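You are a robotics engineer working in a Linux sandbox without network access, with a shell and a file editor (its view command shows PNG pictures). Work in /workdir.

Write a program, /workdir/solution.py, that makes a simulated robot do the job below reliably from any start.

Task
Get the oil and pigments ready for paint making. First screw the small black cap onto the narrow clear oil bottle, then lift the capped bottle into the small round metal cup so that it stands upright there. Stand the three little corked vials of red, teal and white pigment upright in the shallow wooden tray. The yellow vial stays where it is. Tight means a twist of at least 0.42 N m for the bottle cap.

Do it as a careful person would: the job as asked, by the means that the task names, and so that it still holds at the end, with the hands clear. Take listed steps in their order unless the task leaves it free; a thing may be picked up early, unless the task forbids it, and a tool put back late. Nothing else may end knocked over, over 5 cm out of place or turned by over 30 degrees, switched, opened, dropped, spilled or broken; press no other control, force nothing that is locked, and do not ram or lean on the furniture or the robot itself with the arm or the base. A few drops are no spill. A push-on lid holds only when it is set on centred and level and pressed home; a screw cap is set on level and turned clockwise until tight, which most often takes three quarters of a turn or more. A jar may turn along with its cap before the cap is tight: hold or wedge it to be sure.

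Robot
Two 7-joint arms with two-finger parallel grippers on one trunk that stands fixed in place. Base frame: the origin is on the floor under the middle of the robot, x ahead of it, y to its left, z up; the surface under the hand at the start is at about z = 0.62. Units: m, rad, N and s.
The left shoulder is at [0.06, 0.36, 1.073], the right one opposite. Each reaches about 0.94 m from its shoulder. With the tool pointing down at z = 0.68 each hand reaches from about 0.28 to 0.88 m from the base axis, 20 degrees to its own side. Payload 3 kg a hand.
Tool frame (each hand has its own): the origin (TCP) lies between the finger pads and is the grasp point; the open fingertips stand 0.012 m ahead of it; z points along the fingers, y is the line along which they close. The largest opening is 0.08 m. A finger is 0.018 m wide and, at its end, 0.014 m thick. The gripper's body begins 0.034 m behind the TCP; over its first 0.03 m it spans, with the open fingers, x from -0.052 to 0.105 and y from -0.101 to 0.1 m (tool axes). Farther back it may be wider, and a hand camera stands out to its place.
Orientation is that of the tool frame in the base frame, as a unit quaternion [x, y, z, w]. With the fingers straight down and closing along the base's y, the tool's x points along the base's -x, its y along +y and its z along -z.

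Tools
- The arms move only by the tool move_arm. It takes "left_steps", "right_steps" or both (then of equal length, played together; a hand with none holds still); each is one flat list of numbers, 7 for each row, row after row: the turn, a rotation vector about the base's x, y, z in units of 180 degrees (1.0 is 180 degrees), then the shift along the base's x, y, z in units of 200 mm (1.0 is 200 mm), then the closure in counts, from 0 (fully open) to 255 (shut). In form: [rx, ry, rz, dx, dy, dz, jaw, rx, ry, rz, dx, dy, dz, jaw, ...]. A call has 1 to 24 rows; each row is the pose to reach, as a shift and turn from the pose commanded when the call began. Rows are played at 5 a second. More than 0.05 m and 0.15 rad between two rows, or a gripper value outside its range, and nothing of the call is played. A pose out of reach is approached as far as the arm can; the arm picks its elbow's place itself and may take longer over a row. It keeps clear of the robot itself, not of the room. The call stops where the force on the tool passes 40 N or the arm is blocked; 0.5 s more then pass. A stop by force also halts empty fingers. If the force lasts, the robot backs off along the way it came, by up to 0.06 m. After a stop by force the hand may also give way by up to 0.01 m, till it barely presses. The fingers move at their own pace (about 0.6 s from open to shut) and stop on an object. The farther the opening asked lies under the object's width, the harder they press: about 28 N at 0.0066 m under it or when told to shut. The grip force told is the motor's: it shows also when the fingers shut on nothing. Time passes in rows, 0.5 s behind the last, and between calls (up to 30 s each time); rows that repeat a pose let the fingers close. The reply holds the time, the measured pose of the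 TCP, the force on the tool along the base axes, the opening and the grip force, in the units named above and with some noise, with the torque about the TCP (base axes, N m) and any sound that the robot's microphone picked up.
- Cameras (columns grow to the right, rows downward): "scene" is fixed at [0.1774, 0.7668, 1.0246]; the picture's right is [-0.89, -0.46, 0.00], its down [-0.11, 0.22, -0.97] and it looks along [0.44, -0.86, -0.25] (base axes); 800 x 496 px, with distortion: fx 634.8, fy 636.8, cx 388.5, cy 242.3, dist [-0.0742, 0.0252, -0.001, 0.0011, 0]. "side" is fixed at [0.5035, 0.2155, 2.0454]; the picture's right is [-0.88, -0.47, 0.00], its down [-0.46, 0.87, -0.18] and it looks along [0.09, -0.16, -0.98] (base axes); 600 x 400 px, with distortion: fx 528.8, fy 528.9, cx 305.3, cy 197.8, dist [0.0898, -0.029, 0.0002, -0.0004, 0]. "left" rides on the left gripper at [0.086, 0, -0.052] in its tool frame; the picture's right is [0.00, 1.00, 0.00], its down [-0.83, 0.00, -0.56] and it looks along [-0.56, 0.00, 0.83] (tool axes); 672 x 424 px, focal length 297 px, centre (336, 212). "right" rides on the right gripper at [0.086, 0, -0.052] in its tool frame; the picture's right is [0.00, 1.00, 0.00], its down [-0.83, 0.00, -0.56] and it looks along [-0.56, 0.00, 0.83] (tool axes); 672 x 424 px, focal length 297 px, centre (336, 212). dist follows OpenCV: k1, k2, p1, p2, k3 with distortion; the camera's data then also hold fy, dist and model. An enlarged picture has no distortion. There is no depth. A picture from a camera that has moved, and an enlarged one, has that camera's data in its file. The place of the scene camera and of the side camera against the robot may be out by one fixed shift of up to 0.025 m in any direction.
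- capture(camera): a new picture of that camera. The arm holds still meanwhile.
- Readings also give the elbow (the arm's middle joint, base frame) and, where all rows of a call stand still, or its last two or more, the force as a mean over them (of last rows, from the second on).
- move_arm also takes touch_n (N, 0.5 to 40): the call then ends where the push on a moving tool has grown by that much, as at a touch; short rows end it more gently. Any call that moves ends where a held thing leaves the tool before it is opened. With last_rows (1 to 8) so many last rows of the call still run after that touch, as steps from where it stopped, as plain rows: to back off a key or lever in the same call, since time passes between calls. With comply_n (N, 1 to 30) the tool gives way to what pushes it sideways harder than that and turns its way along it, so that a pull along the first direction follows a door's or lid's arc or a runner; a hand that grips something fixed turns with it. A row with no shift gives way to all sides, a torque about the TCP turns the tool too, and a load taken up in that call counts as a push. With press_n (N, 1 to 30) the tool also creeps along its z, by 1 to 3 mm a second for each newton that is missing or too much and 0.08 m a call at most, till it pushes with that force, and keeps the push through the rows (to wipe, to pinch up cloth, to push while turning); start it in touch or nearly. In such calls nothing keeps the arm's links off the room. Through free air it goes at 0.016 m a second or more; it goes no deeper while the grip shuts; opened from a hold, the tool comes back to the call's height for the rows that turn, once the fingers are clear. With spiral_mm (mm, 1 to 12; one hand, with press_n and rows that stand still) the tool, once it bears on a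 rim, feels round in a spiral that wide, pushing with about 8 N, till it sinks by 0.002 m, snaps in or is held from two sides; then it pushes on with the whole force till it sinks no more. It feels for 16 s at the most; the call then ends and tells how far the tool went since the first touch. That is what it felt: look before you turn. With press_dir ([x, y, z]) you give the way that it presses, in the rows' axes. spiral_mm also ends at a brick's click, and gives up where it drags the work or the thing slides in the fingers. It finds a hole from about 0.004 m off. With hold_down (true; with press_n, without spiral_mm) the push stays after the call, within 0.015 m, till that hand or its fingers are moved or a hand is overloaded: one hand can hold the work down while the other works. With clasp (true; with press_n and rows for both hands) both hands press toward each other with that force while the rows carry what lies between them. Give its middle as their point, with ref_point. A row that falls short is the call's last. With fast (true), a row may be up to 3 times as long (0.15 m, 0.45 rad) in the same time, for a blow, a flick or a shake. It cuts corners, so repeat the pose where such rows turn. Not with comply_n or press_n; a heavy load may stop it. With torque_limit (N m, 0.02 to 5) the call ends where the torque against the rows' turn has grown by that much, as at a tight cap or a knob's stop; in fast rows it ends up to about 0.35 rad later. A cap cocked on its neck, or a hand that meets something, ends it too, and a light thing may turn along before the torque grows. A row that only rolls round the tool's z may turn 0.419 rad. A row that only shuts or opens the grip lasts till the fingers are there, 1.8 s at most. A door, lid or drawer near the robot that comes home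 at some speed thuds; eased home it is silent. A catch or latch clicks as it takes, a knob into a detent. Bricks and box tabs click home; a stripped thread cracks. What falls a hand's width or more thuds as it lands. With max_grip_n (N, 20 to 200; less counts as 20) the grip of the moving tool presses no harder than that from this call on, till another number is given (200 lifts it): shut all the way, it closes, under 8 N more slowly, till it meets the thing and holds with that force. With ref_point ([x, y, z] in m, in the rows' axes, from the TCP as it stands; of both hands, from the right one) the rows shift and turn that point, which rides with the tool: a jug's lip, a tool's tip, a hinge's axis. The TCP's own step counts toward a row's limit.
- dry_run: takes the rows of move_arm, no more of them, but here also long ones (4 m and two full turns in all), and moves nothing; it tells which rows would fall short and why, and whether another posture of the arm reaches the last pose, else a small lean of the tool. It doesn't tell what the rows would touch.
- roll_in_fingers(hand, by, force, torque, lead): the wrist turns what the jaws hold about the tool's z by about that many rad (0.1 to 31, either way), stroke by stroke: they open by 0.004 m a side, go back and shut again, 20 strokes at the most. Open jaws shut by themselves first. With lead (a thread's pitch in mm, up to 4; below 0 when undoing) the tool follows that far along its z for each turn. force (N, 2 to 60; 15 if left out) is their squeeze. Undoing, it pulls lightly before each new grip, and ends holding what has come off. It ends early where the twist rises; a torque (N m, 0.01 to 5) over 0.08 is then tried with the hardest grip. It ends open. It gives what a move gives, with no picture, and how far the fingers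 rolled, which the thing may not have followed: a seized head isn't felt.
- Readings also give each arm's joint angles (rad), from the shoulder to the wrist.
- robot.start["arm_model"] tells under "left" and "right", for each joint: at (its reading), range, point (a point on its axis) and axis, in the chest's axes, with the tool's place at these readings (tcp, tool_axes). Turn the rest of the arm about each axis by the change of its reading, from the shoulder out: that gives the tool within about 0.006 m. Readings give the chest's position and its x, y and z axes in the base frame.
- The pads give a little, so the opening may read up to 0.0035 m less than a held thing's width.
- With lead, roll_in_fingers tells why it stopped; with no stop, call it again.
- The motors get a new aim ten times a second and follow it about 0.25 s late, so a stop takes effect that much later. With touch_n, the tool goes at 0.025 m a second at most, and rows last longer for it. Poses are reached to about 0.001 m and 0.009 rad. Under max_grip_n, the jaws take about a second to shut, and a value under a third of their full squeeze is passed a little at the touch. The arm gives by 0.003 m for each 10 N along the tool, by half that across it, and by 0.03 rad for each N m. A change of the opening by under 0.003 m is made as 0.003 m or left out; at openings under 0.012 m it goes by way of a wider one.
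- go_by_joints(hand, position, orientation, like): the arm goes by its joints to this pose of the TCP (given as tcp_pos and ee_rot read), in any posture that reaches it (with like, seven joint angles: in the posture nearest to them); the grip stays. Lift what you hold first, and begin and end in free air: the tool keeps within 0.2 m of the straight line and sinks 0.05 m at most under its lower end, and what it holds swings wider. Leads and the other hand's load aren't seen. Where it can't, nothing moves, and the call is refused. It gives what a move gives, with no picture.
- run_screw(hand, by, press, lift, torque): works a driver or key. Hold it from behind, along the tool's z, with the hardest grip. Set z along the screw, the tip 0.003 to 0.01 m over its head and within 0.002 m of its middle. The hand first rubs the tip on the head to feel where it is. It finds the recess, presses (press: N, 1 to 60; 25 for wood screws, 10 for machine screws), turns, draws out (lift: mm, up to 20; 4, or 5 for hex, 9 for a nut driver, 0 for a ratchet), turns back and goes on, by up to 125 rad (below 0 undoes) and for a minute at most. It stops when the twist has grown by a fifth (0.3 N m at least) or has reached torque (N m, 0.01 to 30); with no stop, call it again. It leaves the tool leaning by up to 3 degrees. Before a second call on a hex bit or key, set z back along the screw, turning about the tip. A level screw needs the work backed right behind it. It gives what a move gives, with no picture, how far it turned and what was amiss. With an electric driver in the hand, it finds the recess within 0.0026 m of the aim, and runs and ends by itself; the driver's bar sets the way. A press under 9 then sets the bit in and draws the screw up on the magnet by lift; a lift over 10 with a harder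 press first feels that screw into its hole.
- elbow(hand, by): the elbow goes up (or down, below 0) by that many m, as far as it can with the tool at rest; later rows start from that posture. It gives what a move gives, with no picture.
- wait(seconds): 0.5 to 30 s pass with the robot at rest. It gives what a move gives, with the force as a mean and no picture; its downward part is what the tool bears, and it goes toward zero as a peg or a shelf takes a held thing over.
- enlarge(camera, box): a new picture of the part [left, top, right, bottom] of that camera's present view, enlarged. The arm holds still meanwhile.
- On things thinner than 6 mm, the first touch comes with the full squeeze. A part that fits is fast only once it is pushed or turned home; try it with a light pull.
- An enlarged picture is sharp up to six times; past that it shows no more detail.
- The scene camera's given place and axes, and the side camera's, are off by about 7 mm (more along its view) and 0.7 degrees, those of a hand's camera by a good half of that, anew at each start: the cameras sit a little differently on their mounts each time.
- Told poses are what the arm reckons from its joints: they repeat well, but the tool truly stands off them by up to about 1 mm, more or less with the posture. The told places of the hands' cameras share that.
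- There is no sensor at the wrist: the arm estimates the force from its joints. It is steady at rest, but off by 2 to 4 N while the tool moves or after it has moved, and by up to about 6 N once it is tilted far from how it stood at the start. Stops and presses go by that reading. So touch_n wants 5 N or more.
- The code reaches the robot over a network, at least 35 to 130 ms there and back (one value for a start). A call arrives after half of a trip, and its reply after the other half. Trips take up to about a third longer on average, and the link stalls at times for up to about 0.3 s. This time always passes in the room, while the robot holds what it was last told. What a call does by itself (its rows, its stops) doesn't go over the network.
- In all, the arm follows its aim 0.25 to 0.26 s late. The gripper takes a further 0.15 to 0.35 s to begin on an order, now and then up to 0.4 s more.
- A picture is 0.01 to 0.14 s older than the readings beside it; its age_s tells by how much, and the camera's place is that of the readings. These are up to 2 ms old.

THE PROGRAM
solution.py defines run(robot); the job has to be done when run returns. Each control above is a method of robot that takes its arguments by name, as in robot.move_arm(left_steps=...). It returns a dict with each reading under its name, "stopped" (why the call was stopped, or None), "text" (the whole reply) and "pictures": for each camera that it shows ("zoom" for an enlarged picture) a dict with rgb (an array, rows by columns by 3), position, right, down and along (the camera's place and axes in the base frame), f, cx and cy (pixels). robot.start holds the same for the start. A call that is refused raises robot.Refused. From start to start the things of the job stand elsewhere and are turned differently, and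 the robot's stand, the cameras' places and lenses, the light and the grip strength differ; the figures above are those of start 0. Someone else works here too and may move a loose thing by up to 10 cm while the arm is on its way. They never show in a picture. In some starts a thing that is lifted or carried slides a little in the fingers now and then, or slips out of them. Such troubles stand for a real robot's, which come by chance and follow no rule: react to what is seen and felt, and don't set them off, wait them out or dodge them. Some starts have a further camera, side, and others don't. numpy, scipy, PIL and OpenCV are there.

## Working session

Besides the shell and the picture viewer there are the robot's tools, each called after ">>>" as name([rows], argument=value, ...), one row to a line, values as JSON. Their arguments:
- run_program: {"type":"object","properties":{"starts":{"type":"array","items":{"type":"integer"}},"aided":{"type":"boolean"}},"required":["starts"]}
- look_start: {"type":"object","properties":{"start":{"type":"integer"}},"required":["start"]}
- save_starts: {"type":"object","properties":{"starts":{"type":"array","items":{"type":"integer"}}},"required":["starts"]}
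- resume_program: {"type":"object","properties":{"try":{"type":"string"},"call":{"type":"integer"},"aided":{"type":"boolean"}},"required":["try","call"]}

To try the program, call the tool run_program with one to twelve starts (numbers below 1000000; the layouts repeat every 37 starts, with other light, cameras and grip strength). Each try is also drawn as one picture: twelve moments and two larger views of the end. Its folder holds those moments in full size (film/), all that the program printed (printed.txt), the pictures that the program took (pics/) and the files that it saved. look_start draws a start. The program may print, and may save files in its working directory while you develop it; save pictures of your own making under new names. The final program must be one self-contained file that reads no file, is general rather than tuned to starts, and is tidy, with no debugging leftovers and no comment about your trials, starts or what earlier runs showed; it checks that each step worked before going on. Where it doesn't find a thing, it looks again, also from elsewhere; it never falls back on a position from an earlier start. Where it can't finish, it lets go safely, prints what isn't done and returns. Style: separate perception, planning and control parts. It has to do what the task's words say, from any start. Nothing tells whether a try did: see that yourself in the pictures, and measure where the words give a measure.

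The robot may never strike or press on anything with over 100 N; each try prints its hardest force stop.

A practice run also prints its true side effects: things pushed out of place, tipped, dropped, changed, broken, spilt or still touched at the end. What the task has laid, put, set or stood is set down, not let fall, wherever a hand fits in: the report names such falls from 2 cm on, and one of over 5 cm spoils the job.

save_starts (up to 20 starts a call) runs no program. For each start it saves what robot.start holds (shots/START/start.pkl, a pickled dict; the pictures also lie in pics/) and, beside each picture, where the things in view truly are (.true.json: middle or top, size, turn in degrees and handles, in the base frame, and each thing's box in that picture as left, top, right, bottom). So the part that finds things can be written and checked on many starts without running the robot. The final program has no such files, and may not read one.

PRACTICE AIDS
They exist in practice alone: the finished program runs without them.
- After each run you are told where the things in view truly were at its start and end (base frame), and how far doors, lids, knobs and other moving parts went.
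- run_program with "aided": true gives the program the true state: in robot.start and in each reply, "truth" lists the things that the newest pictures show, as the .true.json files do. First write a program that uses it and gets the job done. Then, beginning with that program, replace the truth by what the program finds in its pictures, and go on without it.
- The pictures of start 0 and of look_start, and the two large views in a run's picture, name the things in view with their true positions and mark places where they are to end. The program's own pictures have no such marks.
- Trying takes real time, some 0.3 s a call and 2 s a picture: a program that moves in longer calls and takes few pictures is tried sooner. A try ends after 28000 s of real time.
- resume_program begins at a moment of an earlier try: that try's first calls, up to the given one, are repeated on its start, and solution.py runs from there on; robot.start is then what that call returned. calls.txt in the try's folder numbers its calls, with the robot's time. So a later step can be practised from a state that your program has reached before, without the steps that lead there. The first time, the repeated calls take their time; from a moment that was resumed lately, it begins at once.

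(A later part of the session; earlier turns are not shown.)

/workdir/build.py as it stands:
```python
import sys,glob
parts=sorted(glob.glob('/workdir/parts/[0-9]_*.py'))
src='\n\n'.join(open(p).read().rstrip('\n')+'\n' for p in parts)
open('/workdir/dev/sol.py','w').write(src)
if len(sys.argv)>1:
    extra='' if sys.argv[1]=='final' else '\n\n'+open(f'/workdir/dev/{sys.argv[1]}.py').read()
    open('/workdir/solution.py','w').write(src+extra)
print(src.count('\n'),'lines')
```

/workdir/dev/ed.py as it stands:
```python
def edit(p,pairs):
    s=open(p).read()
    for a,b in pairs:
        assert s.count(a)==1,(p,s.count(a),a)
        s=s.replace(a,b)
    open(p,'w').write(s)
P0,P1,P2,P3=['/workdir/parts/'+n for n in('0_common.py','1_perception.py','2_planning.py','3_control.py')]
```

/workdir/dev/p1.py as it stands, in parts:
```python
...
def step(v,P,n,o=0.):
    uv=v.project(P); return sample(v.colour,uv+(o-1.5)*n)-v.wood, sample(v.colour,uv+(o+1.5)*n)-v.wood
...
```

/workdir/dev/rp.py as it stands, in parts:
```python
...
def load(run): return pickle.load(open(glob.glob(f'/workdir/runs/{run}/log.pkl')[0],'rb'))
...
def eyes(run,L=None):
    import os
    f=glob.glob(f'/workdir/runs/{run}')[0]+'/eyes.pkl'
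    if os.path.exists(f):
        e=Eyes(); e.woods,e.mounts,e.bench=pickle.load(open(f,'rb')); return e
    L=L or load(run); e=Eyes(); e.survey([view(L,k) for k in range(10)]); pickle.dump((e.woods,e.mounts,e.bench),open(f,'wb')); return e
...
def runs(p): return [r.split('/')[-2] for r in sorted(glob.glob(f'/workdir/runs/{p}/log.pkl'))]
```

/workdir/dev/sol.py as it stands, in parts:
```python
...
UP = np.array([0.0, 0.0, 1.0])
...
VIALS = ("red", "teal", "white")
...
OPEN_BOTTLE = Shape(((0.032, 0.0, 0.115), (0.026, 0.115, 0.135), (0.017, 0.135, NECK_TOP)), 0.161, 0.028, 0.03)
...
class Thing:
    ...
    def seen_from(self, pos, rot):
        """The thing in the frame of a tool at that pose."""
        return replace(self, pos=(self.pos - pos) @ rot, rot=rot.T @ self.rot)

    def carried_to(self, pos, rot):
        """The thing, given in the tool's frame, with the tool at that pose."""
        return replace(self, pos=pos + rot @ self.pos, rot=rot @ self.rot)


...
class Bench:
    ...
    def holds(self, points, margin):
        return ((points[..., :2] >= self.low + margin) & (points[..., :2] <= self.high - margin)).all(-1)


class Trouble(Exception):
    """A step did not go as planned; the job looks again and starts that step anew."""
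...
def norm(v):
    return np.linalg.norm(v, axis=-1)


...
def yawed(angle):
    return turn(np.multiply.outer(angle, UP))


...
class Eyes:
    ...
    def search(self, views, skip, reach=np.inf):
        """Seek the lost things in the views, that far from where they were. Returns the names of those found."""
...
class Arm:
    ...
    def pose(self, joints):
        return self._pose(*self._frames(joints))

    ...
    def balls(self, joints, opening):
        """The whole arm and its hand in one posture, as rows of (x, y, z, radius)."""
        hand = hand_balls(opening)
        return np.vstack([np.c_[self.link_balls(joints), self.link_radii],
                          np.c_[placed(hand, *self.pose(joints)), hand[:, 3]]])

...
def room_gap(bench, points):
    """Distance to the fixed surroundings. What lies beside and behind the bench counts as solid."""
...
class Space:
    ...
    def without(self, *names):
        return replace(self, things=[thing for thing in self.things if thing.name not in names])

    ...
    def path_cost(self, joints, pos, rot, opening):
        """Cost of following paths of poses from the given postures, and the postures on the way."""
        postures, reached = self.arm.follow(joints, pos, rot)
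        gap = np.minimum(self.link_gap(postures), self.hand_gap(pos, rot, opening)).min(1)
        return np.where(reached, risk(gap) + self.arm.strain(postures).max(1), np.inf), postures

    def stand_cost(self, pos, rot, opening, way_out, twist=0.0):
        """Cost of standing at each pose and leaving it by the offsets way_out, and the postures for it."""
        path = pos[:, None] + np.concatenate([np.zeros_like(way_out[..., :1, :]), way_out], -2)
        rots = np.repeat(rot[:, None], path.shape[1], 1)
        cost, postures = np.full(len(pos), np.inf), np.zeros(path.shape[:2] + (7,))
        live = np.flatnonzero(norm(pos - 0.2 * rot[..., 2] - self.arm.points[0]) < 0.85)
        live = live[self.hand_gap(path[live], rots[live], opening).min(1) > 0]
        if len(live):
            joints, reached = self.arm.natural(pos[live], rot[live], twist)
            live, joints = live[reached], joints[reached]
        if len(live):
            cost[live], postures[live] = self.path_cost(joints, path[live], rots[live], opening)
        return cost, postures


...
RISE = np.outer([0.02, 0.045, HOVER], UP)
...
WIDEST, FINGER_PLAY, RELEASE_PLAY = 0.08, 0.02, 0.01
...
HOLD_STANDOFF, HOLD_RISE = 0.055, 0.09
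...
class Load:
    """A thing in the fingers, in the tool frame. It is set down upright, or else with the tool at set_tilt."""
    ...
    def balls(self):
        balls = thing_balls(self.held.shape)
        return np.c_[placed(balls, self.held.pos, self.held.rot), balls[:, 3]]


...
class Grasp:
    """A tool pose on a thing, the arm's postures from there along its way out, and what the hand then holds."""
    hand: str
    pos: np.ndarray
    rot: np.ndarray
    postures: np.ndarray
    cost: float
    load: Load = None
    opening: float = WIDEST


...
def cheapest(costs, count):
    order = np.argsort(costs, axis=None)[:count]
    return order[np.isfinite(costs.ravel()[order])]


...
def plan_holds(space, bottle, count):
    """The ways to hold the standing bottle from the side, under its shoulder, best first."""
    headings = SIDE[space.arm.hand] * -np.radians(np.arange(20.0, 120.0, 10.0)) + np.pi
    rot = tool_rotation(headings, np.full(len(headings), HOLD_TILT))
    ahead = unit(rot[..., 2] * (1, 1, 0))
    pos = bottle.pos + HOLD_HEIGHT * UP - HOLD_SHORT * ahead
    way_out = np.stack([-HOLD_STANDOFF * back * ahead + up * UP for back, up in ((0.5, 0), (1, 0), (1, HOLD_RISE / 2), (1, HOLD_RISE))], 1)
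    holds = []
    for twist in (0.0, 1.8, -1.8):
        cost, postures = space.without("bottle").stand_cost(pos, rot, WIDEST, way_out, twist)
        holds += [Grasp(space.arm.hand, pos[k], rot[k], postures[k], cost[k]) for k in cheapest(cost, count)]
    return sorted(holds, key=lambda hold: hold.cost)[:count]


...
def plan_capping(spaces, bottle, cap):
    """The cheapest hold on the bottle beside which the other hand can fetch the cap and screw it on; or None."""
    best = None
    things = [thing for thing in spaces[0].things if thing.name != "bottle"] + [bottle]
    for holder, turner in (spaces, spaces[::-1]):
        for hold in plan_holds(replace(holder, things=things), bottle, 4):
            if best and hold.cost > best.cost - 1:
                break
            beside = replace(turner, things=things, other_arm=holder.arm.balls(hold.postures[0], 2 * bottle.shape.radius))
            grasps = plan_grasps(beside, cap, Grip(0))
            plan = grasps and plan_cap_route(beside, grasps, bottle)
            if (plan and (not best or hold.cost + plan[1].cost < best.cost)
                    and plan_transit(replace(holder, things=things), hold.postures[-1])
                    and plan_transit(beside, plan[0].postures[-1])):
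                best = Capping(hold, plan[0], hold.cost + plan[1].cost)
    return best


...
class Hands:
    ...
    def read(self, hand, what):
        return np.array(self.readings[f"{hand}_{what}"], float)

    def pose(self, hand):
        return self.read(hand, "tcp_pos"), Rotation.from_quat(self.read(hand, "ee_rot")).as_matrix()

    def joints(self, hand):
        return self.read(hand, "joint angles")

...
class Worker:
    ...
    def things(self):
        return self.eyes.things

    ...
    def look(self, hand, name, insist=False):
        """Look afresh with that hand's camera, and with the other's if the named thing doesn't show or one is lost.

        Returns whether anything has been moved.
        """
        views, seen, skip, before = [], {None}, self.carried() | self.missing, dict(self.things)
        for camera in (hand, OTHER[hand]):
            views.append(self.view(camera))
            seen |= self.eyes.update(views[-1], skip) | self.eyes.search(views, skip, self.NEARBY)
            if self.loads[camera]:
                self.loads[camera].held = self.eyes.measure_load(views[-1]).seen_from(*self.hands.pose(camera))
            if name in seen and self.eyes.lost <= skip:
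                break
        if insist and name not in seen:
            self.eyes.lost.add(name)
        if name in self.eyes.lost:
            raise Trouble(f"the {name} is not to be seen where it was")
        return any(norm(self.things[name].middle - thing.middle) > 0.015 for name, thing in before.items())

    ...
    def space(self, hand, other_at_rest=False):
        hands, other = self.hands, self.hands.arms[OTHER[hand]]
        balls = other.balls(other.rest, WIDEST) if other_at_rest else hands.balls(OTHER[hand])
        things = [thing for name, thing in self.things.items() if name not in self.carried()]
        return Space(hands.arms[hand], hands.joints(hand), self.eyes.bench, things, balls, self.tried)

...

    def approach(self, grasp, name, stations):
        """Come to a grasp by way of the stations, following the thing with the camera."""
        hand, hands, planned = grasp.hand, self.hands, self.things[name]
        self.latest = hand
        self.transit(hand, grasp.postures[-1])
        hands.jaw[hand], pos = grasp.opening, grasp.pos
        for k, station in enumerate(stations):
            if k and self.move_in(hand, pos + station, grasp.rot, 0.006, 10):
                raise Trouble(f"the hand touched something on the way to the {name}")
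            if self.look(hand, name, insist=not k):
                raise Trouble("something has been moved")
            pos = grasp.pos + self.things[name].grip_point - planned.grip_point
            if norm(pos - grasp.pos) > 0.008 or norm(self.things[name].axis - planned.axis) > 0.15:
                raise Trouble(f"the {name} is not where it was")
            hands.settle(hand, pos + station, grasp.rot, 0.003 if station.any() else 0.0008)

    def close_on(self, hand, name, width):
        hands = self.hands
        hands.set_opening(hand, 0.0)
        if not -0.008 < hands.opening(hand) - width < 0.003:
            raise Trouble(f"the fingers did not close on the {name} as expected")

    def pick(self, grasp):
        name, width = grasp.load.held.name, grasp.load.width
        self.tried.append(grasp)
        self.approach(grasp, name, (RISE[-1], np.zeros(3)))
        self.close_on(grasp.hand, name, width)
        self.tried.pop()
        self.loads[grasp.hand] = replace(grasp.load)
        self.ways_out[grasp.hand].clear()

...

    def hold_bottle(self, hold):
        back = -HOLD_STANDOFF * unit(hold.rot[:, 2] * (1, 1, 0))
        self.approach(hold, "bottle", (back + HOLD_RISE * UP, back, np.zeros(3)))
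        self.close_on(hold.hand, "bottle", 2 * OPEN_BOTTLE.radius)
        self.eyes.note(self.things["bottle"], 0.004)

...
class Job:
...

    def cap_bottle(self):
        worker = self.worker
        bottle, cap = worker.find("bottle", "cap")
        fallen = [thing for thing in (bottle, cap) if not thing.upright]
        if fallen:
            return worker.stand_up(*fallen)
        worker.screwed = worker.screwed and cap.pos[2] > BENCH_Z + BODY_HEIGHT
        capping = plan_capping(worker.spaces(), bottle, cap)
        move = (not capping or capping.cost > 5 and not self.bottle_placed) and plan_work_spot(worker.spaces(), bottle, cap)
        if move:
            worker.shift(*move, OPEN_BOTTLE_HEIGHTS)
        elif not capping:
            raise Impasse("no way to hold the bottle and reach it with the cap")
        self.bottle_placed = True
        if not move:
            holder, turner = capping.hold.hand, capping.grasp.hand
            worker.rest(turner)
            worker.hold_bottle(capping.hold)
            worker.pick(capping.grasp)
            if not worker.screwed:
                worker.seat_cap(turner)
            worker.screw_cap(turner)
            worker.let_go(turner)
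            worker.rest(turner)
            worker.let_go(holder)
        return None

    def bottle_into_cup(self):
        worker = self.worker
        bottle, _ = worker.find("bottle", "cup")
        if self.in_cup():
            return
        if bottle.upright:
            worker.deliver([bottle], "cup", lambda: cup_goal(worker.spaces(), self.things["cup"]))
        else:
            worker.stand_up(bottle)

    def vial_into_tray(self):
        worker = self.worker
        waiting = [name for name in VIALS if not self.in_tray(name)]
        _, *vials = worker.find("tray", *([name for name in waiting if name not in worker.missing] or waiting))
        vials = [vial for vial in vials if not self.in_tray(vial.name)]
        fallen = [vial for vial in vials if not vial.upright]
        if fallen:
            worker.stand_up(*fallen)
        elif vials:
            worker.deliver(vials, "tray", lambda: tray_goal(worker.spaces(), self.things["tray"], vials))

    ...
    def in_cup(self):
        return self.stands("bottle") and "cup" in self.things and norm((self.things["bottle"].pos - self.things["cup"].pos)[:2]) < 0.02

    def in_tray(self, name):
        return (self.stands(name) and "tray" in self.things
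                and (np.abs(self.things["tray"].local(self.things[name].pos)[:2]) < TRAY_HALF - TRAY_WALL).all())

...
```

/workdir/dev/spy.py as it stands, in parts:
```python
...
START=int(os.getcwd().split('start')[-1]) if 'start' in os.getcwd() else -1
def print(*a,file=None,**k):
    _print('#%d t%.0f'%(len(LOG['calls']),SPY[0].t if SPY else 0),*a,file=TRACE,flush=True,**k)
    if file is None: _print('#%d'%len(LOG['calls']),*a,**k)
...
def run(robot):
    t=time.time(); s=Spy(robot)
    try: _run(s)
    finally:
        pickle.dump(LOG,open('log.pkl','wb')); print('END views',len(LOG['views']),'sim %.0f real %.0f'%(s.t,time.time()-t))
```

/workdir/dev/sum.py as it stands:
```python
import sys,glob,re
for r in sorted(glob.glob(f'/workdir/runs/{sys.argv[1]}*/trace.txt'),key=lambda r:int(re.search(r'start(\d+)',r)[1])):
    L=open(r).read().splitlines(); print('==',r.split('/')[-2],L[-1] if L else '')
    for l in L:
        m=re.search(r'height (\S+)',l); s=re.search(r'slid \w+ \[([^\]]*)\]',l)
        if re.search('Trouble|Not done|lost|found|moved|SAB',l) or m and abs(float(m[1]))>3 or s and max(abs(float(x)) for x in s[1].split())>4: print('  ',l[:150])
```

View /workdir/pics/m.png

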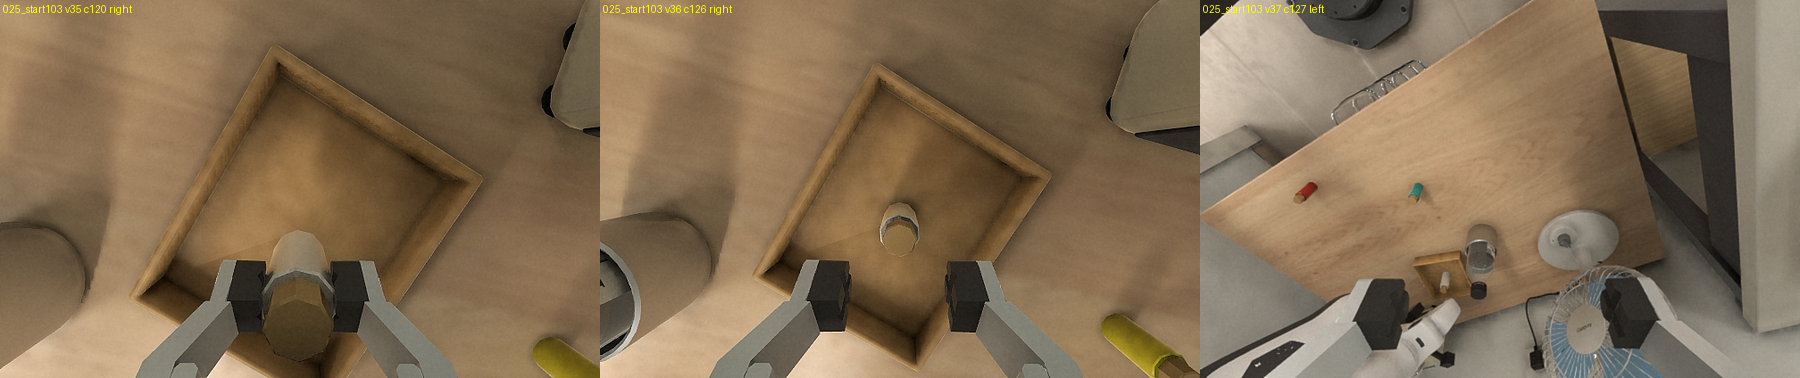

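```bash
cd /workdir && export OMP_NUM_THREADS=1 OPENBLAS_NUM_THREADS=1 && cat dev/ed.py && python3 - <<'E'
import sys; sys.path.insert(0,'/workdir/dev')
from ed import *
edit(P2,[('''    def stand_cost(self, pos, rot, opening, way_out, twist=0.0):
''','''    def allows(self, positions, rot, opening):
        """Whether the tool can go from where it is through the positions, keeping that orientation."""
        corners = np.vstack([self.arm.pose(self.joints)[0], positions])
        path = np.vstack([np.linspace(*leg, 5)[1:] for leg in zip(corners, corners[1:])])
        return np.isfinite(self.path_cost(self.joints[None], path[None], np.tile(rot, (1, len(path), 1, 1)), opening)[0][0])

    def stand_cost(self, pos, rot, opening, way_out, twist=0.0):
''')])
edit(P3,[('''        """Come to a grasp by way of the stations, following the thing with the camera."""
''','''        """Come to a grasp by way of the stations, following the thing with the camera as long as the way is free."""
'''),
('''            if self.look(hand, name, insist=not k):
                raise Trouble("something has been moved")
            pos = grasp.pos + self.things[name].grip_point - planned.grip_point
            if norm(pos - grasp.pos) > 0.008 or norm(self.things[name].axis - planned.axis) > 0.15:
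                raise Trouble(f"the {name} is not where it was")
''','''            changed, before = self.look(hand, name, insist=not k), pos
            pos = grasp.pos + self.things[name].grip_point - planned.grip_point
            if norm(pos - before) > (0.012 if k else 0.04) or norm(self.things[name].axis - planned.axis) > 0.15:
                raise Trouble(f"the {name} is not where it was")
            if ((changed or norm(pos - grasp.pos) > 0.008)
                    and not self.space(hand).without(name).allows(pos + stations[k:], grasp.rot, grasp.opening)):
                raise Trouble(f"the way to the {name} is no longer free")
''')])
E
python3 build.py spy
```

```text
def edit(p,pairs):
    s=open(p).read()
    for a,b in pairs:
        assert s.count(a)==1,(p,s.count(a),a)
        s=s.replace(a,b)
    open(p,'w').write(s)
P0,P1,P2,P3=['/workdir/parts/'+n for n in('0_common.py','1_perception.py','2_planning.py','3_control.py')]
2021 lines
```

```bash
cd /workdir/dev && export OMP_NUM_THREADS=1 OPENBLAS_NUM_THREADS=1 && python3 - <<'E'
from rp import *
import re
for r in runs('02[35]*'):
    L=load(r); T=open(f'/workdir/runs/{r}/trace.txt').read().splitlines()
    for i,l in enumerate(T):
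        if 'hold_bottle' in l:
            c0=int(l.split()[0][1:]); nxt=[m for m in T[i:] if 'pick cap' in m]
            if not nxt: continue
            c1=int(nxt[0].split()[0][1:]); j=T.index(nxt[0])
            a=[v for v in L['views'] if v['call']>c0][0]['known']['cap'][0]; b=[v for v in L['views'] if v['call']>c1][0]['known']['cap'][0]
            h=[m for m in T[j:] if 'height' in m][:1]
            print(r,'lost refinement mm',((b-a)*1e3).round(1),h)
E
```

```text
023_start101 lost refinement mm [-0.   0.1  0. ] ['#57 t108    height -0.4']
023_start102 lost refinement mm [-0.2 -0.2  0. ] ['#60 t114    height 8.9']
023_start103 lost refinement mm [0.  0.2 0. ] ['#67 t132    height 9.0']
023_start104 lost refinement mm [0. 0. 0.] []
023_start105 lost refinement mm [0. 0. 0.] ['#70 t143    height -0.1']
023_start106 lost refinement mm [0. 0. 0.] ['#56 t104    height -0.3']
023_start107 lost refinement mm [0. 0. 0.] ['#41 t79    height -0.9']
023_start108 lost refinement mm [-0.7  0.7  0. ] ['#55 t105    height 8.3']
023_start109 lost refinement mm [0.1 0.1 0. ] ['#55 t111    height 8.6']
023_start110 lost refinement mm [-0.3  0.6  0. ] ['#57 t108    height -0.2']
023_start111 lost refinement mm [-2.5  0.9  0. ] ['#56 t109    height 7.7']
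023_start112 lost refinement mm [-1.2 -0.   0. ] ['#55 t112    height -0.3']
025_start103 lost refinement mm [0. 0. 0.] ['#68 t144    height 2.0']
025_start105 lost refinement mm [0. 0. 0.] ['#58 t112    height 9.2']
025_start14 lost refinement mm [0.5 0.1 0. ] ['#56 t112    height -0.3']
```

```bash
cd /workdir && export OMP_NUM_THREADS=1 OPENBLAS_NUM_THREADS=1 && python3 - <<'E'
import sys; sys.path.insert(0,'/workdir/dev')
from ed import *
edit(P2,[('''    load: Load = None
    opening: float = WIDEST
''','''    load: Load
    opening: float = WIDEST
'''),
('''        holds += [Grasp(space.arm.hand, pos[k], rot[k], postures[k], cost[k]) for k in cheapest(cost, count)]
''','''        holds += [Grasp(space.arm.hand, pos[k], rot[k], postures[k], cost[k],
                        Load(bottle.seen_from(pos[k], rot[k]), 2 * bottle.shape.radius)) for k in cheapest(cost, count)]
'''),
('other_arm=holder.arm.balls(hold.postures[0], 2 * bottle.shape.radius))','other_arm=holder.arm.balls(hold.postures[0], hold.load.width))')])
edit(P3,[('''    def approach(self, grasp, name, stations):
        """Come to a grasp by way of the stations, following the thing with the camera as long as the way is free."""
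        hand, hands, planned = grasp.hand, self.hands, self.things[name]
        self.latest = hand
''','''    def take_hold(self, grasp, stations):
        """Come to a grasp by way of the stations, following the thing with the camera while the way is free, and close."""
        hand, hands, planned = grasp.hand, self.hands, grasp.load.held.carried_to(grasp.pos, grasp.rot)
        name, self.latest = planned.name, hand
'''),
('''0.003 if station.any() else 0.0008)
''','''0.003 if station.any() else 0.0008)
        self.close_on(hand, name, grasp.load.width)
'''),
('''        name, width = grasp.load.held.name, grasp.load.width
        self.tried.append(grasp)
        self.approach(grasp, name, (RISE[-1], np.zeros(3)))
        self.close_on(grasp.hand, name, width)
''','''        self.tried.append(grasp)
        self.take_hold(grasp, (RISE[-1], np.zeros(3)))
'''),
('''        self.approach(hold, "bottle", (back + HOLD_RISE * UP, back, np.zeros(3)))
        self.close_on(hold.hand, "bottle", 2 * OPEN_BOTTLE.radius)
''','''        self.take_hold(hold, (back + HOLD_RISE * UP, back, np.zeros(3)))
''')])
E
python3 build.py spy; cat runs/025_start104/calls.txt | sed -n 36,44p
```

```text
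2020 lines
36 89.1 s move_arm
37 90.1 s move_arm
38 92.2 s go_by_joints
39 92.3 s capture
40 93.1 s capture
41 104.8 s go_by_joints
42 104.9 s capture
43 107.1 s go_by_joints
44 118.9 s go_by_joints
```

>>> resume_program(try="runs/025_start104", call=38, aided=true)

```text
start 104: the program ran to its end; ended at 480 s after 215 calls; force stops 0; side effects: none; picture: runs/026_start104/film.png
truly, at the start (base frame, m): linseed oil bottle middle [0.579, 0.402, 0.704], turned -153.0 degrees; medium cup middle [0.601, 0.25, 0.65], turned 123.0 degrees; pigment vial middle [0.637, -0.199, 0.648], turned -72.0 degrees; vial tray middle [0.834, -0.004, 0.635], turned -150.0 degrees; pigment vial middle [0.746, -0.228, 0.648], turned 46.0 degrees; pigment vial middle [0.654, -0.076, 0.648], turned -96.0 degrees; desk fan vanes middle [0.855, 0.357, 0.885], turned to 0.0 degrees (shut 0.0, open 180.0); bottle cap middle [0.61, 0.16, 0.628], turned 0.0 degrees; desk fan speed dial middle [0.829, 0.348, 0.667], turned to 0.0 degrees (shut 0.0, open 120.0); pigment vial middle [0.79, -0.2, 0.648], turned 0.0 degrees
truly, at the end (base frame, m): linseed oil bottle middle [0.601, 0.25, 0.712], turned -136.0 degrees; medium cup middle [0.601, 0.25, 0.65], turned 123.0 degrees; pigment vial middle [0.821, 0.02, 0.653], turned -71.0 degrees; vial tray middle [0.834, -0.004, 0.635], turned -150.0 degrees; pigment vial middle [0.783, -0.033, 0.653], turned 63.0 degrees; pigment vial middle [0.818, -0.031, 0.653], turned -80.0 degrees; bottle cap middle [0.601, 0.25, 0.792], turned 143.0 degrees; track light switch middle [0.426, -0.734, 1.1], turned to -7.0 degrees (shut -7.0, open 7.0); studio light switch middle [0.38, -0.734, 1.1], turned to 7.0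 degrees (shut -7.0, open 7.0); wet room light switch middle [0.334, -0.734, 1.1], turned to 7.0 degrees (shut -7.0, open 7.0)
truly, parts that move: desk fan vanes turns from 0 (shut) to 180 (open) degrees: 0 at the start, 0 to 0 on the way, 0 at the end; desk fan speed dial turns from 0 (shut) to 120 (open) degrees: 0 at the start, 0 to 0 on the way, 0 at the end; track light switch turns from -7 (shut) to 7 (open) degrees: -7 at the start, -7 to -7 on the way, -7 at the end; studio light switch turns from -7 (shut) to 7 (open) degrees: 7 at the start, 7 to 7 on the way, 7 at the end; wet room light switch turns from -7 (shut) to 7 (open) degrees: 7 at the start, 7 to 7 on the way, 7 at the end; top plan chest drawer slides from 0 (shut) to 613 (open) mm: 0 at the start, 0 to 0 on the way, 0 at the end; second plan chest drawer slides from 0 (shut) to 613 (open) mm: 0 at the start, 0 to 0 on the way, 0 at the end; third plan chest drawer slides from 0 (shut) to 613 (open) mm: 0 at the start, 0 to 0 on the way, 0 at the end
#21 Trouble: the bottle is not where it was
#25 Trouble: the bottle is not to be seen where it was
#63 Trouble: the cap slipped out of the fingers
#215 END views 57 sim 480 real 1960
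```

```bash
cd /workdir && cat runs/026_start104/trace.txt
```

```text
#19 t115 pick bottle left tilt0 [0.526 0.378 0.781] c0.0
#21 t147   v10 lost bottle
#21 t147   v10 bottle found [0.504 0.344 0.704] [0. 0. 1.]
#21 t147 Trouble: the bottle is not where it was
#22 t150 pick bottle left tilt0 [0.504 0.344 0.781] c0.0
#25 t160 Trouble: the bottle is not to be seen where it was
#26 t163 overview
#27 t163   v13 bottle found [0.499 0.33  0.704] [0. 0. 1.]
#28 t163 pick bottle left tilt0 [0.499 0.33  0.781] c0.0
#30 t173   v15 bottle moved 12.9 [0.491 0.32  0.704] [0. 0. 1.]
#38 t183 set_down left [0.462 0.367 0.62 ]
#40 t188    height 0.5
#44 t193 hold_bottle bottle right tilt-88 [0.461 0.361 0.688] c1.8
#55 t210 pick cap left tilt0 [0.61  0.161 0.634] c1.5
#63 t224 Trouble: the cap slipped out of the fingers
#71 t239 overview
#72 t239   v25 cap found [0.625 0.153 0.628] [0. 0. 1.]
#73 t239 hold_bottle bottle right tilt-88 [0.461 0.361 0.688] c1.8
#82 t256 pick cap left tilt0 [0.626 0.153 0.634] c1.1
#96 t279    height -0.9
#96 t279 screw_cap left
#133 t337 pick bottle left tilt15 [0.464 0.364 0.784] c0.7
#143 t351 set_down left [0.602 0.251 0.628]
#146 t358    height 0.1
#150 t372 pick white right tilt-28 [ 0.652 -0.075  0.658] c1.1
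#162 t388 set_down right [ 0.817 -0.03   0.625]
#164 t393    height 0.1
#167 t396 pick teal right tilt15 [ 0.744 -0.227  0.655] c0.5
#180 t420 set_down right [ 0.783 -0.032  0.625]
#184 t428    height 0.8
#189 t442 pick red left tilt-28 [ 0.634 -0.197  0.658] c1.4
#201 t460 set_down left [0.821 0.02  0.625]
#204 t466    height -0.4
#207 t469 overview
#215 t480 END views 57 sim 480 real 1960
```

```bash
cd /workdir && export OMP_NUM_THREADS=1 OPENBLAS_NUM_THREADS=1 && python3 - <<'E'
import sys; sys.path.insert(0,'/workdir/dev')
from ed import *
edit(P3,[('''            self.eyes.lost.add(name)
        if name in self.eyes.lost:
''','''            self.eyes.lost.add(name)
            self.eyes.search(views, skip, self.NEARBY)
        if name in self.eyes.lost:
''')])
E
cat > dev/mov_part.py <<'E'
# ---- dev: pretends that things were moved, by falsifying the belief before a step.  start: [(name|'vial', step, nth, distance)]
MOV=__MOV__
_mtodo=list(MOV.get(START,[])); _mcount=Counter(); _rng=np.random.default_rng(START)
def _shift(job,name,dist):
    e=job.worker.eyes
    if name=='vial':
        w=[n for n in VIALS if not job.in_tray(n)]; name=min(w,key=lambda n:norm(e.things[n].pos-e.things['tray'].pos))
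    t=e.things[name]; along=[n for n in VIALS if name=='tray' and job.in_tray(n)]+['bottle']*int(name=='cup' and job.in_cup())
    others=[o for o in e.things.values() if o.name not in along+[name]]
    for _ in range(500):
        d=yawed(_rng.uniform(0,6.28))[:,0]*dist*_rng.uniform(.7,1); p=t.pos+d
        if norm(p[:2])<0.83 and p[0]>0.42 and e.bench.holds(p,t.shape.radius+.02) and room_gap(e.bench,p+.01*UP)>t.shape.radius+.01 and all(norm((o.pos-p)[:2])>o.shape.radius+t.shape.radius+.025 for o in others): break
    else: return print('MOV no room',name)
    for n in along+[name]: e.things[n]=replace(e.things[n],pos=e.things[n].pos+d)
    print('MOV',name,'believed off by',d.round(3))
def _wrap(step):
    f=getattr(Job,step)
    def g(self):
        _mcount[step]+=1
        for x in list(_mtodo):
            if x[1]==step and x[2]==_mcount[step]: _mtodo.remove(x); _shift(self,x[0],x[3])
        return f(self)
    setattr(Job,step,g)
for _s in ('cap_bottle','bottle_into_cup','vial_into_tray','check'): _wrap(_s)
E
cat > dev/mksab.py <<'E'
import sys,subprocess
R=lambda n:open('/workdir/dev/'+n).read()
open('/workdir/dev/sab.py','w').write(R('spy.py')+'\n'+R('sab_part.py').replace('__SAB__',sys.argv[1])+'\n'+R('mov_part.py').replace('__MOV__',sys.argv[2] if len(sys.argv)>2 else '{}'))
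subprocess.run(['python3','/workdir/build.py','sab'])
E
sed -i 's/moved|SAB/moved|SAB|MOV/' dev/sum.py
python3 dev/mksab.py "{}" "{
0:[('cap','cap_bottle',1,.1),('cup','bottle_into_cup',1,.1),('tray','vial_into_tray',1,.1),('vial','vial_into_tray',3,.1)],
1:[('bottle','cap_bottle',1,.1),('bottle','bottle_into_cup',1,.06),('vial','vial_into_tray',1,.04),('tray','vial_into_tray',2,.05)],
2:[('bottle','cap_bottle',1,.03),('cap','cap_bottle',2,.03),('cup','bottle_into_cup',1,.025),('tray','vial_into_tray',1,.025),('vial','vial_into_tray',2,.025),('yellow','vial_into_tray',3,.1)],
3:[('bottle','cap_bottle',2,.06),('cup','bottle_into_cup',1,.05),('vial','vial_into_tray',1,.1),('tray','vial_into_tray',3,.1),('cup','check',1,.1)],
7:[('cup','cap_bottle',1,.1),('cap','cap_bottle',1,.06),('vial','bottle_into_cup',1,.1),('tray','vial_into_tray',2,.03)],
9:[('bottle','cap_bottle',1,.1),('cap','cap_bottle',1,.1),('bottle','bottle_into_cup',1,.1),('vial','vial_into_tray',2,.06),('tray','check',1,.1)]}"
```

```text
2021 lines
```

>>> run_program(starts=[0,1,2,3,7,9], aided=true)

```text
start 0: the program ran to its end; ended at 319 s after 175 calls; force stops 0; side effects: none; picture: runs/027_start0/film.png
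truly, at the start (base frame, m): linseed oil bottle middle [0.584, 0.334, 0.704], turned -26.0 degrees; medium cup middle [0.698, 0.042, 0.65], turned -111.0 degrees; pigment vial middle [0.504, -0.081, 0.648], turned -100.0 degrees; vial tray middle [0.89, -0.088, 0.635], turned 92.0 degrees; pigment vial middle [0.761, -0.191, 0.648], turned -97.0 degrees; pigment vial middle [0.561, -0.278, 0.648], turned 154.0 degrees; blue paint swatch middle [0.493, 0.61, 0.852], turned -90.0 degrees; desk fan vanes middle [0.855, 0.257, 0.885], turned to 0.0 degrees (shut 0.0, open 180.0); bottle cap middle [0.61, 0.06, 0.628], turned 0.0 degrees; pigment vial middle [0.79, -0.3, 0.648], turned 0.0 degrees
truly, at the end (base frame, m): linseed oil bottle middle [0.697, 0.042, 0.712], turned -47.0 degrees; medium cup middle [0.698, 0.042, 0.65], turned -111.0 degrees; pigment vial middle [0.847, -0.06, 0.653], turned 36.0 degrees; vial tray middle [0.89, -0.088, 0.635], turned 92.0 degrees; pigment vial middle [0.862, -0.103, 0.653], turned -67.0 degrees; pigment vial middle [0.849, -0.147, 0.653], turned 123.0 degrees; blue paint swatch middle [0.493, 0.61, 0.852], turned -90.0 degrees
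truly, parts that move: desk fan vanes turns from 0 (shut) to 180 (open) degrees: 0 at the start, 0 to 0 on the way, 0 at the end; desk fan speed dial turns from 0 (shut) to 120 (open) degrees: 0 at the start, 0 to 0 on the way, 0 at the end; top plan chest drawer slides from 0 (shut) to 613 (open) mm: 0 at the start, 0 to 0 on the way, 0 at the end; second plan chest drawer slides from 0 (shut) to 613 (open) mm: 0 at the start, 0 to 0 on the way, 0 at the end; third plan chest drawer slides from 0 (shut) to 613 (open) mm: 0 at the start, 0 to 0 on the way, 0 at the end; fourth plan chest drawer slides from 0 (shut) to 613 (open) mm: 0 at the start, 0 to 0 on the way, 0 at the end; radio volume knob turns from 0 (shut) to 270 (open) degrees: 0 at the start, 0 to 0 on the way, 0 at the end; radio tuning knob turns from 0 (shut) to 270 (open) degrees: 0 at the start, 0 to 0 on the way, 0 at the end
#17 MOV cap believed off by [-0.051 -0.059  0.   ]
#90 MOV cup believed off by [0.068 0.018 0.   ]
#111 MOV no room tray
#143 MOV white believed off by [-0.077 -0.057  0.   ]
#149 Trouble: the white is not where it was
#175 END views 47 sim 319 real 1250

start 1: the program ran to its end; ended at 508 s after 246 calls; force stops 0; side effects: none; picture: runs/027_start1/film.png
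truly, at the start (base frame, m): linseed oil bottle middle [0.499, 0.283, 0.704], turned -112.0 degrees; medium cup middle [0.451, 0.134, 0.65], turned -15.0 degrees; pigment vial middle [0.503, -0.064, 0.648], turned 42.0 degrees; vial tray middle [0.86, -0.13, 0.635], turned 162.0 degrees; pigment vial middle [0.423, -0.044, 0.648], turned -85.0 degrees; pigment vial middle [0.36, -0.35, 0.648], turned 39.0 degrees; desk fan vanes middle [0.755, 0.207, 0.885], turned to 0.0 degrees (shut 0.0, open 180.0); desk fan middle [0.795, 0.222, 0.819], turned -70.0 degrees; blue paint swatch middle [0.393, 0.56, 0.852], turned -90.0 degrees; desk fan speed dial middle [0.729, 0.198, 0.667], turned to 0.0 degrees (shut 0.0, open 120.0); light box dimmer dial middle [0.466, 0.62, 0.895], turned to 0.0 degrees (shut 0.0, open 120.0); bottle cap middle [0.51, 0.01, 0.628], turned 0.0 degrees
truly, at the end (base frame, m): linseed oil bottle middle [0.45, 0.133, 0.712], turned -109.0 degrees; medium cup middle [0.451, 0.134, 0.65], turned -15.0 degrees; pigment vial middle [0.86, -0.131, 0.653], turned -139.0 degrees; vial tray middle [0.86, -0.13, 0.635], turned 162.0 degrees; pigment vial middle [0.822, -0.104, 0.653], turned 52.0 degrees; pigment vial middle [0.823, -0.149, 0.653], turned -66.0 degrees; blue paint swatch middle [0.393, 0.56, 0.852], turned -90.0 degrees; light box dimmer dial middle [0.466, 0.62, 0.895], turned to 0.0 degrees (shut 0.0, open 120.0); bottle cap middle [0.45, 0.133, 0.792], turned 129.0 degrees; desk fan vanes middle [0.755, 0.207, 0.885], turned to 0.0 degrees (shut 0.0, open 180.0)
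truly, parts that move: desk fan vanes turns from 0 (shut) to 180 (open) degrees: 0 at the start, 0 to 0 on the way, 0 at the end; desk fan speed dial turns from 0 (shut) to 120 (open) degrees: 0 at the start, 0 to 0 on the way, 0 at the end; light box dimmer dial turns from 0 (shut) to 120 (open) degrees: 0 at the start, 0 to 0 on the way, 0 at the end; top plan chest drawer slides from 0 (shut) to 613 (open) mm: 0 at the start, 0 to 0 on the way, 0 at the end; second plan chest drawer slides from 0 (shut) to 613 (open) mm: 0 at the start, 0 to 0 on the way, 0 at the end; third plan chest drawer slides from 0 (shut) to 613 (open) mm: 0 at the start, 0 to 0 on the way, 0 at the end; radio volume knob turns from 0 (shut) to 270 (open) degrees: 0 at the start, 0 to 0 on the way, 0 at the end; radio tuning knob turns from 0 (shut) to 270 (open) degrees: 0 at the start, 0 to 0 on the way, 0 at the end
#17 MOV bottle believed off by [0.061 0.077 0.   ]
#19 Trouble: the bottle is not where it was
#27 Trouble: the bottle slipped out of the fingers
#84 MOV no room bottle
#103 MOV red believed off by [-0.033  0.008  0.   ]
#122 MOV tray believed off by [-0.039  0.03   0.   ]
#137 Trouble: the teal did not come to rest where it should
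#162 Trouble: the teal slipped out of the fingers
#246 END views 78 sim 508 real 1957

start 2: the program ran to its end; ended at 329 s after 178 calls; force stops 0; side effects: none; picture: runs/027_start2/film.png
truly, at the start (base frame, m): linseed oil bottle middle [0.417, 0.33, 0.704], turned 168.0 degrees; medium cup middle [0.856, 0.025, 0.65], turned 154.0 degrees; pigment vial middle [0.391, -0.149, 0.648], turned -145.0 degrees; vial tray middle [0.702, -0.057, 0.635], turned -91.0 degrees; pigment vial middle [0.476, -0.163, 0.648], turned -118.0 degrees; pigment vial middle [0.55, -0.318, 0.648], turned 64.0 degrees; desk fan vanes middle [0.805, 0.357, 0.885], turned to 0.0 degrees (shut 0.0, open 180.0); pigment vial middle [0.74, -0.2, 0.648], turned 0.0 degrees; bottle cap middle [0.56, 0.16, 0.628], turned 0.0 degrees; radio volume knob middle [0.871, -0.302, 0.676], turned to 0.0 degrees (shut 0.0, open 270.0); radio middle [0.922, -0.25, 0.716], turned -90.0 degrees; radio tuning knob middle [0.871, -0.349, 0.676], turned to 0.0 degrees (shut 0.0, open 270.0); desk fan speed dial middle [0.779, 0.348, 0.667], turned to 0.0 degrees (shut 0.0, open 120.0); desk fan middle [0.845, 0.372, 0.819], turned -70.0 degrees
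truly, at the end (base frame, m): linseed oil bottle middle [0.856, 0.025, 0.712], turned 61.0 degrees; medium cup middle [0.856, 0.025, 0.65], turned 154.0 degrees; pigment vial middle [0.702, -0.014, 0.653], turned -145.0 degrees; vial tray middle [0.702, -0.057, 0.635], turned -91.0 degrees; pigment vial middle [0.672, -0.07, 0.653], turned -117.0 degrees; pigment vial middle [0.715, -0.071, 0.653], turned 77.0 degrees; track light switch middle [0.376, -0.734, 1.1], turned to -7.0 degrees (shut -7.0, open 7.0); studio light switch middle [0.33, -0.734, 1.1], turned to 7.0 degrees (shut -7.0, open 7.0); wet room light switch middle [0.284, -0.734, 1.1], turned to 7.0 degrees (shut -7.0, open 7.0); desk fan vanes middle [0.805, 0.357, 0.885], turned to 0.0 degrees (shut 0.0, open 180.0); blue paint swatch middle [0.443, 0.71, 0.852], turned -90.0 degrees
truly, parts that move: desk fan vanes turns from 0 (shut) to 180 (open) degrees: 0 at the start, 0 to 0 on the way, 0 at the end; radio volume knob turns from 0 (shut) to 270 (open) degrees: 0 at the start, 0 to 0 on the way, 0 at the end; radio tuning knob turns from 0 (shut) to 270 (open) degrees: 0 at the start, 0 to 0 on the way, 0 at the end; desk fan speed dial turns from 0 (shut) to 120 (open) degrees: 0 at the start, 0 to 0 on the way, 0 at the end; track light switch turns from -7 (shut) to 7 (open) degrees: -7 at the start, -7 to -7 on the way, -7 at the end; studio light switch turns from -7 (shut) to 7 (open) degrees: 7 at the start, 7 to 7 on the way, 7 at the end; wet room light switch turns from -7 (shut) to 7 (open) degrees: 7 at the start, 7 to 7 on the way, 7 at the end; top plan chest drawer slides from 0 (shut) to 613 (open) mm: 0 at the start, 0 to 0 on the way, 0 at the end
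#17 MOV bottle believed off by [ 0.009 -0.02   0.   ]
#32 MOV cap believed off by [-0.022 -0.016  0.   ]
#92 MOV no room cup
#112 MOV tray believed off by [-0.021 -0.01   0.   ]
#135 MOV white believed off by [-0.002 -0.018  0.   ]
#153 MOV yellow believed off by [ 0.026 -0.068  0.   ]
#178 END views 53 sim 329 real 1434

start 3: the program ran to its end; ended at 334 s after 153 calls; force stops 10, the hardest at 48 N; side effects: none; picture: runs/027_start3/film.png
truly, at the start (base frame, m): linseed oil bottle middle [0.381, 0.236, 0.704], turned 20.0 degrees; medium cup middle [0.855, -0.015, 0.65], turned -115.0 degrees; pigment vial middle [0.468, -0.297, 0.648], turned 98.0 degrees; vial tray middle [0.594, -0.124, 0.635], turned 26.0 degrees; pigment vial middle [0.406, -0.223, 0.648], turned 150.0 degrees; pigment vial middle [0.773, -0.379, 0.648], turned -97.0 degrees; desk fan vanes middle [0.805, 0.257, 0.885], turned to 0.0 degrees (shut 0.0, open 180.0); bottle cap middle [0.56, 0.06, 0.628], turned 0.0 degrees
truly, at the end (base frame, m): linseed oil bottle middle [0.379, 0.18, 0.704], turned 12.0 degrees; medium cup middle [0.855, -0.015, 0.65], turned -115.0 degrees; pigment vial middle [0.592, -0.155, 0.653], turned 98.0 degrees; vial tray middle [0.594, -0.124, 0.635], turned 26.0 degrees; pigment vial middle [0.575, -0.118, 0.653], turned 164.0 degrees; pigment vial middle [0.621, -0.111, 0.653], turned -51.0 degrees; blue paint swatch middle [0.443, 0.61, 0.852], turned -90.0 degrees; light box dimmer dial middle [0.516, 0.67, 0.895], turned to 0.0 degrees (shut 0.0, open 120.0); desk fan vanes middle [0.805, 0.257, 0.885], turned to 0.0 degrees (shut 0.0, open 180.0)
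truly, parts that move: desk fan vanes turns from 0 (shut) to 180 (open) degrees: 0 at the start, 0 to 0 on the way, 0 at the end; desk fan speed dial turns from 0 (shut) to 120 (open) degrees: 0 at the start, 0 to 0 on the way, 0 at the end; light box dimmer dial turns from 0 (shut) to 120 (open) degrees: 0 at the start, 0 to 0 on the way, 0 at the end; top plan chest drawer slides from 0 (shut) to 613 (open) mm: 0 at the start, 0 to 0 on the way, 0 at the end; second plan chest drawer slides from 0 (shut) to 613 (open) mm: 0 at the start, 0 to 0 on the way, 0 at the end; third plan chest drawer slides from 0 (shut) to 613 (open) mm: 0 at the start, 0 to 0 on the way, 0 at the end; radio volume knob turns from 0 (shut) to 270 (open) degrees: 0 at the start, 0 to 0 on the way, 0 at the end; radio tuning knob turns from 0 (shut) to 270 (open) degrees: 0 at the start, 0 to 0 on the way, 0 at the end
#32 MOV bottle believed off by [0.04  0.024 0.   ]
#35 Trouble: a move was stopped: stopped (right hand): the force on the tool passed its limit at 46 N (the readings are from after the stop); the commanded pose is now the measured one
#41 Trouble: a move was stopped: stopped (right hand): the force on the tool passed its limit at 48 N (the readings are from after the stop); the commanded pose is now the measured one
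#47 Trouble: a move was stopped: stopped (right hand): the force on the tool passed its limit at 48 N (the readings are from after the stop); the commanded pose is now the measured one
#53 Trouble: a move was stopped: stopped (right hand): the force on the tool passed its limit at 46 N (the readings are from after the stop); the commanded pose is now the measured one
#59 Trouble: a move was stopped: stopped (right hand): the force on the tool passed its limit at 46 N (the readings are from after the stop); the commanded pose is now the measured one
#65 Trouble: a move was stopped: stopped (right hand): the force on the tool passed its limit at 48 N (the readings are from after the stop); the commanded pose is now the measured one
#71 Trouble: a move was stopped: stopped (right hand): the force on the tool passed its limit at 47 N (the readings are from after the stop); the commanded pose is now the measured one
#77 Trouble: a move was stopped: stopped (right hand): the force on the tool passed its limit at 48 N (the readings are from after the stop); the commanded pose is now the measured one
#83 Trouble: a move was stopped: stopped (right hand): the force on the tool passed its limit at 47 N (the readings are from after the stop); the commanded pose is now the measured one
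#89 Trouble: a move was stopped: stopped (right hand): the force on the tool passed its limit at 44 N (the readings are from after the stop); the commanded pose is now the measured one
#92 MOV teal believed off by [0.024 0.086 0.   ]
#95 Trouble: the teal is not where it was
#111 MOV tray believed off by [-0.013 -0.075  0.   ]
#149 MOV cup believed off by [-0.039 -0.086  0.   ]
#153 Not done: the cap is not tight on the bottle
#153 Not done: the bottle does not stand in the cup
#153 END views 36 sim 333 real 1472

start 7: the program ran to its end; ended at 289 s after 166 calls; force stops 0; side effects: none; picture: runs/027_start7/film.png
truly, at the start (base frame, m): linseed oil bottle middle [0.633, 0.343, 0.704], turned -53.0 degrees; medium cup middle [0.79, 0.097, 0.65], turned -84.0 degrees; pigment vial middle [0.61, -0.115, 0.648], turned 51.0 degrees; vial tray middle [0.752, -0.058, 0.635], turned 89.0 degrees; pigment vial middle [0.615, -0.261, 0.648], turned -116.0 degrees; pigment vial middle [0.858, -0.197, 0.648], turned 149.0 degrees; desk fan vanes middle [0.855, 0.307, 0.885], turned to 0.0 degrees (shut 0.0, open 180.0); bottle cap middle [0.61, 0.11, 0.628], turned 0.0 degrees
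truly, at the end (base frame, m): linseed oil bottle middle [0.788, 0.096, 0.712], turned -39.0 degrees; medium cup middle [0.79, 0.097, 0.65], turned -84.0 degrees; pigment vial middle [0.752, -0.1, 0.653], turned 66.0 degrees; vial tray middle [0.752, -0.058, 0.635], turned 89.0 degrees; pigment vial middle [0.723, -0.044, 0.653], turned -102.0 degrees; pigment vial middle [0.767, -0.043, 0.653], turned 165.0 degrees
truly, parts that move: desk fan vanes turns from 0 (shut) to 180 (open) degrees: 0 at the start, 0 to 0 on the way, 0 at the end; studio light switch turns from -7 (shut) to 7 (open) degrees: 7 at the start, 7 to 7 on the way, 7 at the end; desk fan speed dial turns from 0 (shut) to 120 (open) degrees: 0 at the start, 0 to 0 on the way, 0 at the end; top plan chest drawer slides from 0 (shut) to 613 (open) mm: 0 at the start, 0 to 0 on the way, 0 at the end; second plan chest drawer slides from 0 (shut) to 613 (open) mm: 0 at the start, 0 to 0 on the way, 0 at the end; third plan chest drawer slides from 0 (shut) to 613 (open) mm: 0 at the start, 0 to 0 on the way, 0 at the end; radio volume knob turns from 0 (shut) to 270 (open) degrees: 0 at the start, 0 to 0 on the way, 0 at the end; radio tuning knob turns from 0 (shut) to 270 (open) degrees: 0 at the start, 0 to 0 on the way, 0 at the end
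#17 MOV cup believed off by [-0.03   0.091  0.   ]
#17 MOV cap believed off by [0.057 0.002 0.   ]
#79 MOV red believed off by [ 0.024 -0.08   0.   ]
#116 MOV tray believed off by [-0.022 -0.021  0.   ]
#121 Trouble: the red is not where it was
#166 END views 49 sim 289 real 1185

start 9: the program ran to its end; ended at 359 s after 175 calls; force stops 0; side effects: none; picture: runs/027_start9/film.png
truly, at the start (base frame, m): linseed oil bottle middle [0.562, 0.415, 0.704], turned 97.0 degrees; medium cup middle [0.901, 0.13, 0.65], turned 149.0 degrees; pigment vial middle [0.781, -0.024, 0.648], turned 151.0 degrees; vial tray middle [0.612, -0.142, 0.635], turned 82.0 degrees; pigment vial middle [0.434, -0.133, 0.648], turned 176.0 degrees; pigment vial middle [0.853, -0.118, 0.648], turned 72.0 degrees; pigment vial middle [0.79, -0.2, 0.648], turned 0.0 degrees; bottle cap middle [0.61, 0.16, 0.628], turned 0.0 degrees; desk fan vanes middle [0.855, 0.357, 0.885], turned to 0.0 degrees (shut 0.0, open 180.0); blue paint swatch middle [0.493, 0.71, 0.852], turned -90.0 degrees; desk fan speed dial middle [0.829, 0.348, 0.667], turned to 0.0 degrees (shut 0.0, open 120.0)
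truly, at the end (base frame, m): linseed oil bottle middle [0.903, 0.13, 0.712], turned 22.0 degrees; medium cup middle [0.901, 0.13, 0.65], turned 149.0 degrees; pigment vial middle [0.639, -0.16, 0.653], turned 137.0 degrees; vial tray middle [0.612, -0.142, 0.635], turned 82.0 degrees; pigment vial middle [0.582, -0.154, 0.653], turned 176.0 degrees; pigment vial middle [0.616, -0.114, 0.653], turned -62.0 degrees; blue paint swatch middle [0.493, 0.71, 0.852], turned -90.0 degrees
truly, parts that move: desk fan vanes turns from 0 (shut) to 180 (open) degrees: 0 at the start, 0 to 0 on the way, 0 at the end; desk fan speed dial turns from 0 (shut) to 120 (open) degrees: 0 at the start, 0 to 0 on the way, 0 at the end; top plan chest drawer slides from 0 (shut) to 613 (open) mm: 0 at the start, 0 to 0 on the way, 0 at the end; light box dimmer dial turns from 0 (shut) to 120 (open) degrees: 0 at the start, 0 to 0 on the way, 0 at the end; second plan chest drawer slides from 0 (shut) to 613 (open) mm: 0 at the start, 0 to 0 on the way, 0 at the end; third plan chest drawer slides from 0 (shut) to 613 (open) mm: 0 at the start, 0 to 0 on the way, 0 at the end; fourth plan chest drawer slides from 0 (shut) to 613 (open) mm: 0 at the start, 0 to 0 on the way, 0 at the end; wet room light switch turns from -7 (shut) to 7 (open) degrees: 7 at the start, 7 to 7 on the way, 7 at the end
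#17 MOV bottle believed off by [ 0.054 -0.057  0.   ]
#17 MOV cap believed off by [-0.075 -0.056  0.   ]
#19 Trouble: the bottle is not where it was
#79 MOV bottle believed off by [-0.021 -0.095  0.   ]
#84 Trouble: the bottle is not to be seen where it was
#120 MOV red believed off by [ 0.037 -0.045  0.   ]
#128 Trouble: the red is not to be seen where it was
#171 MOV tray believed off by [-0.072  0.007  0.   ]
#175 END views 57 sim 358 real 1479
```

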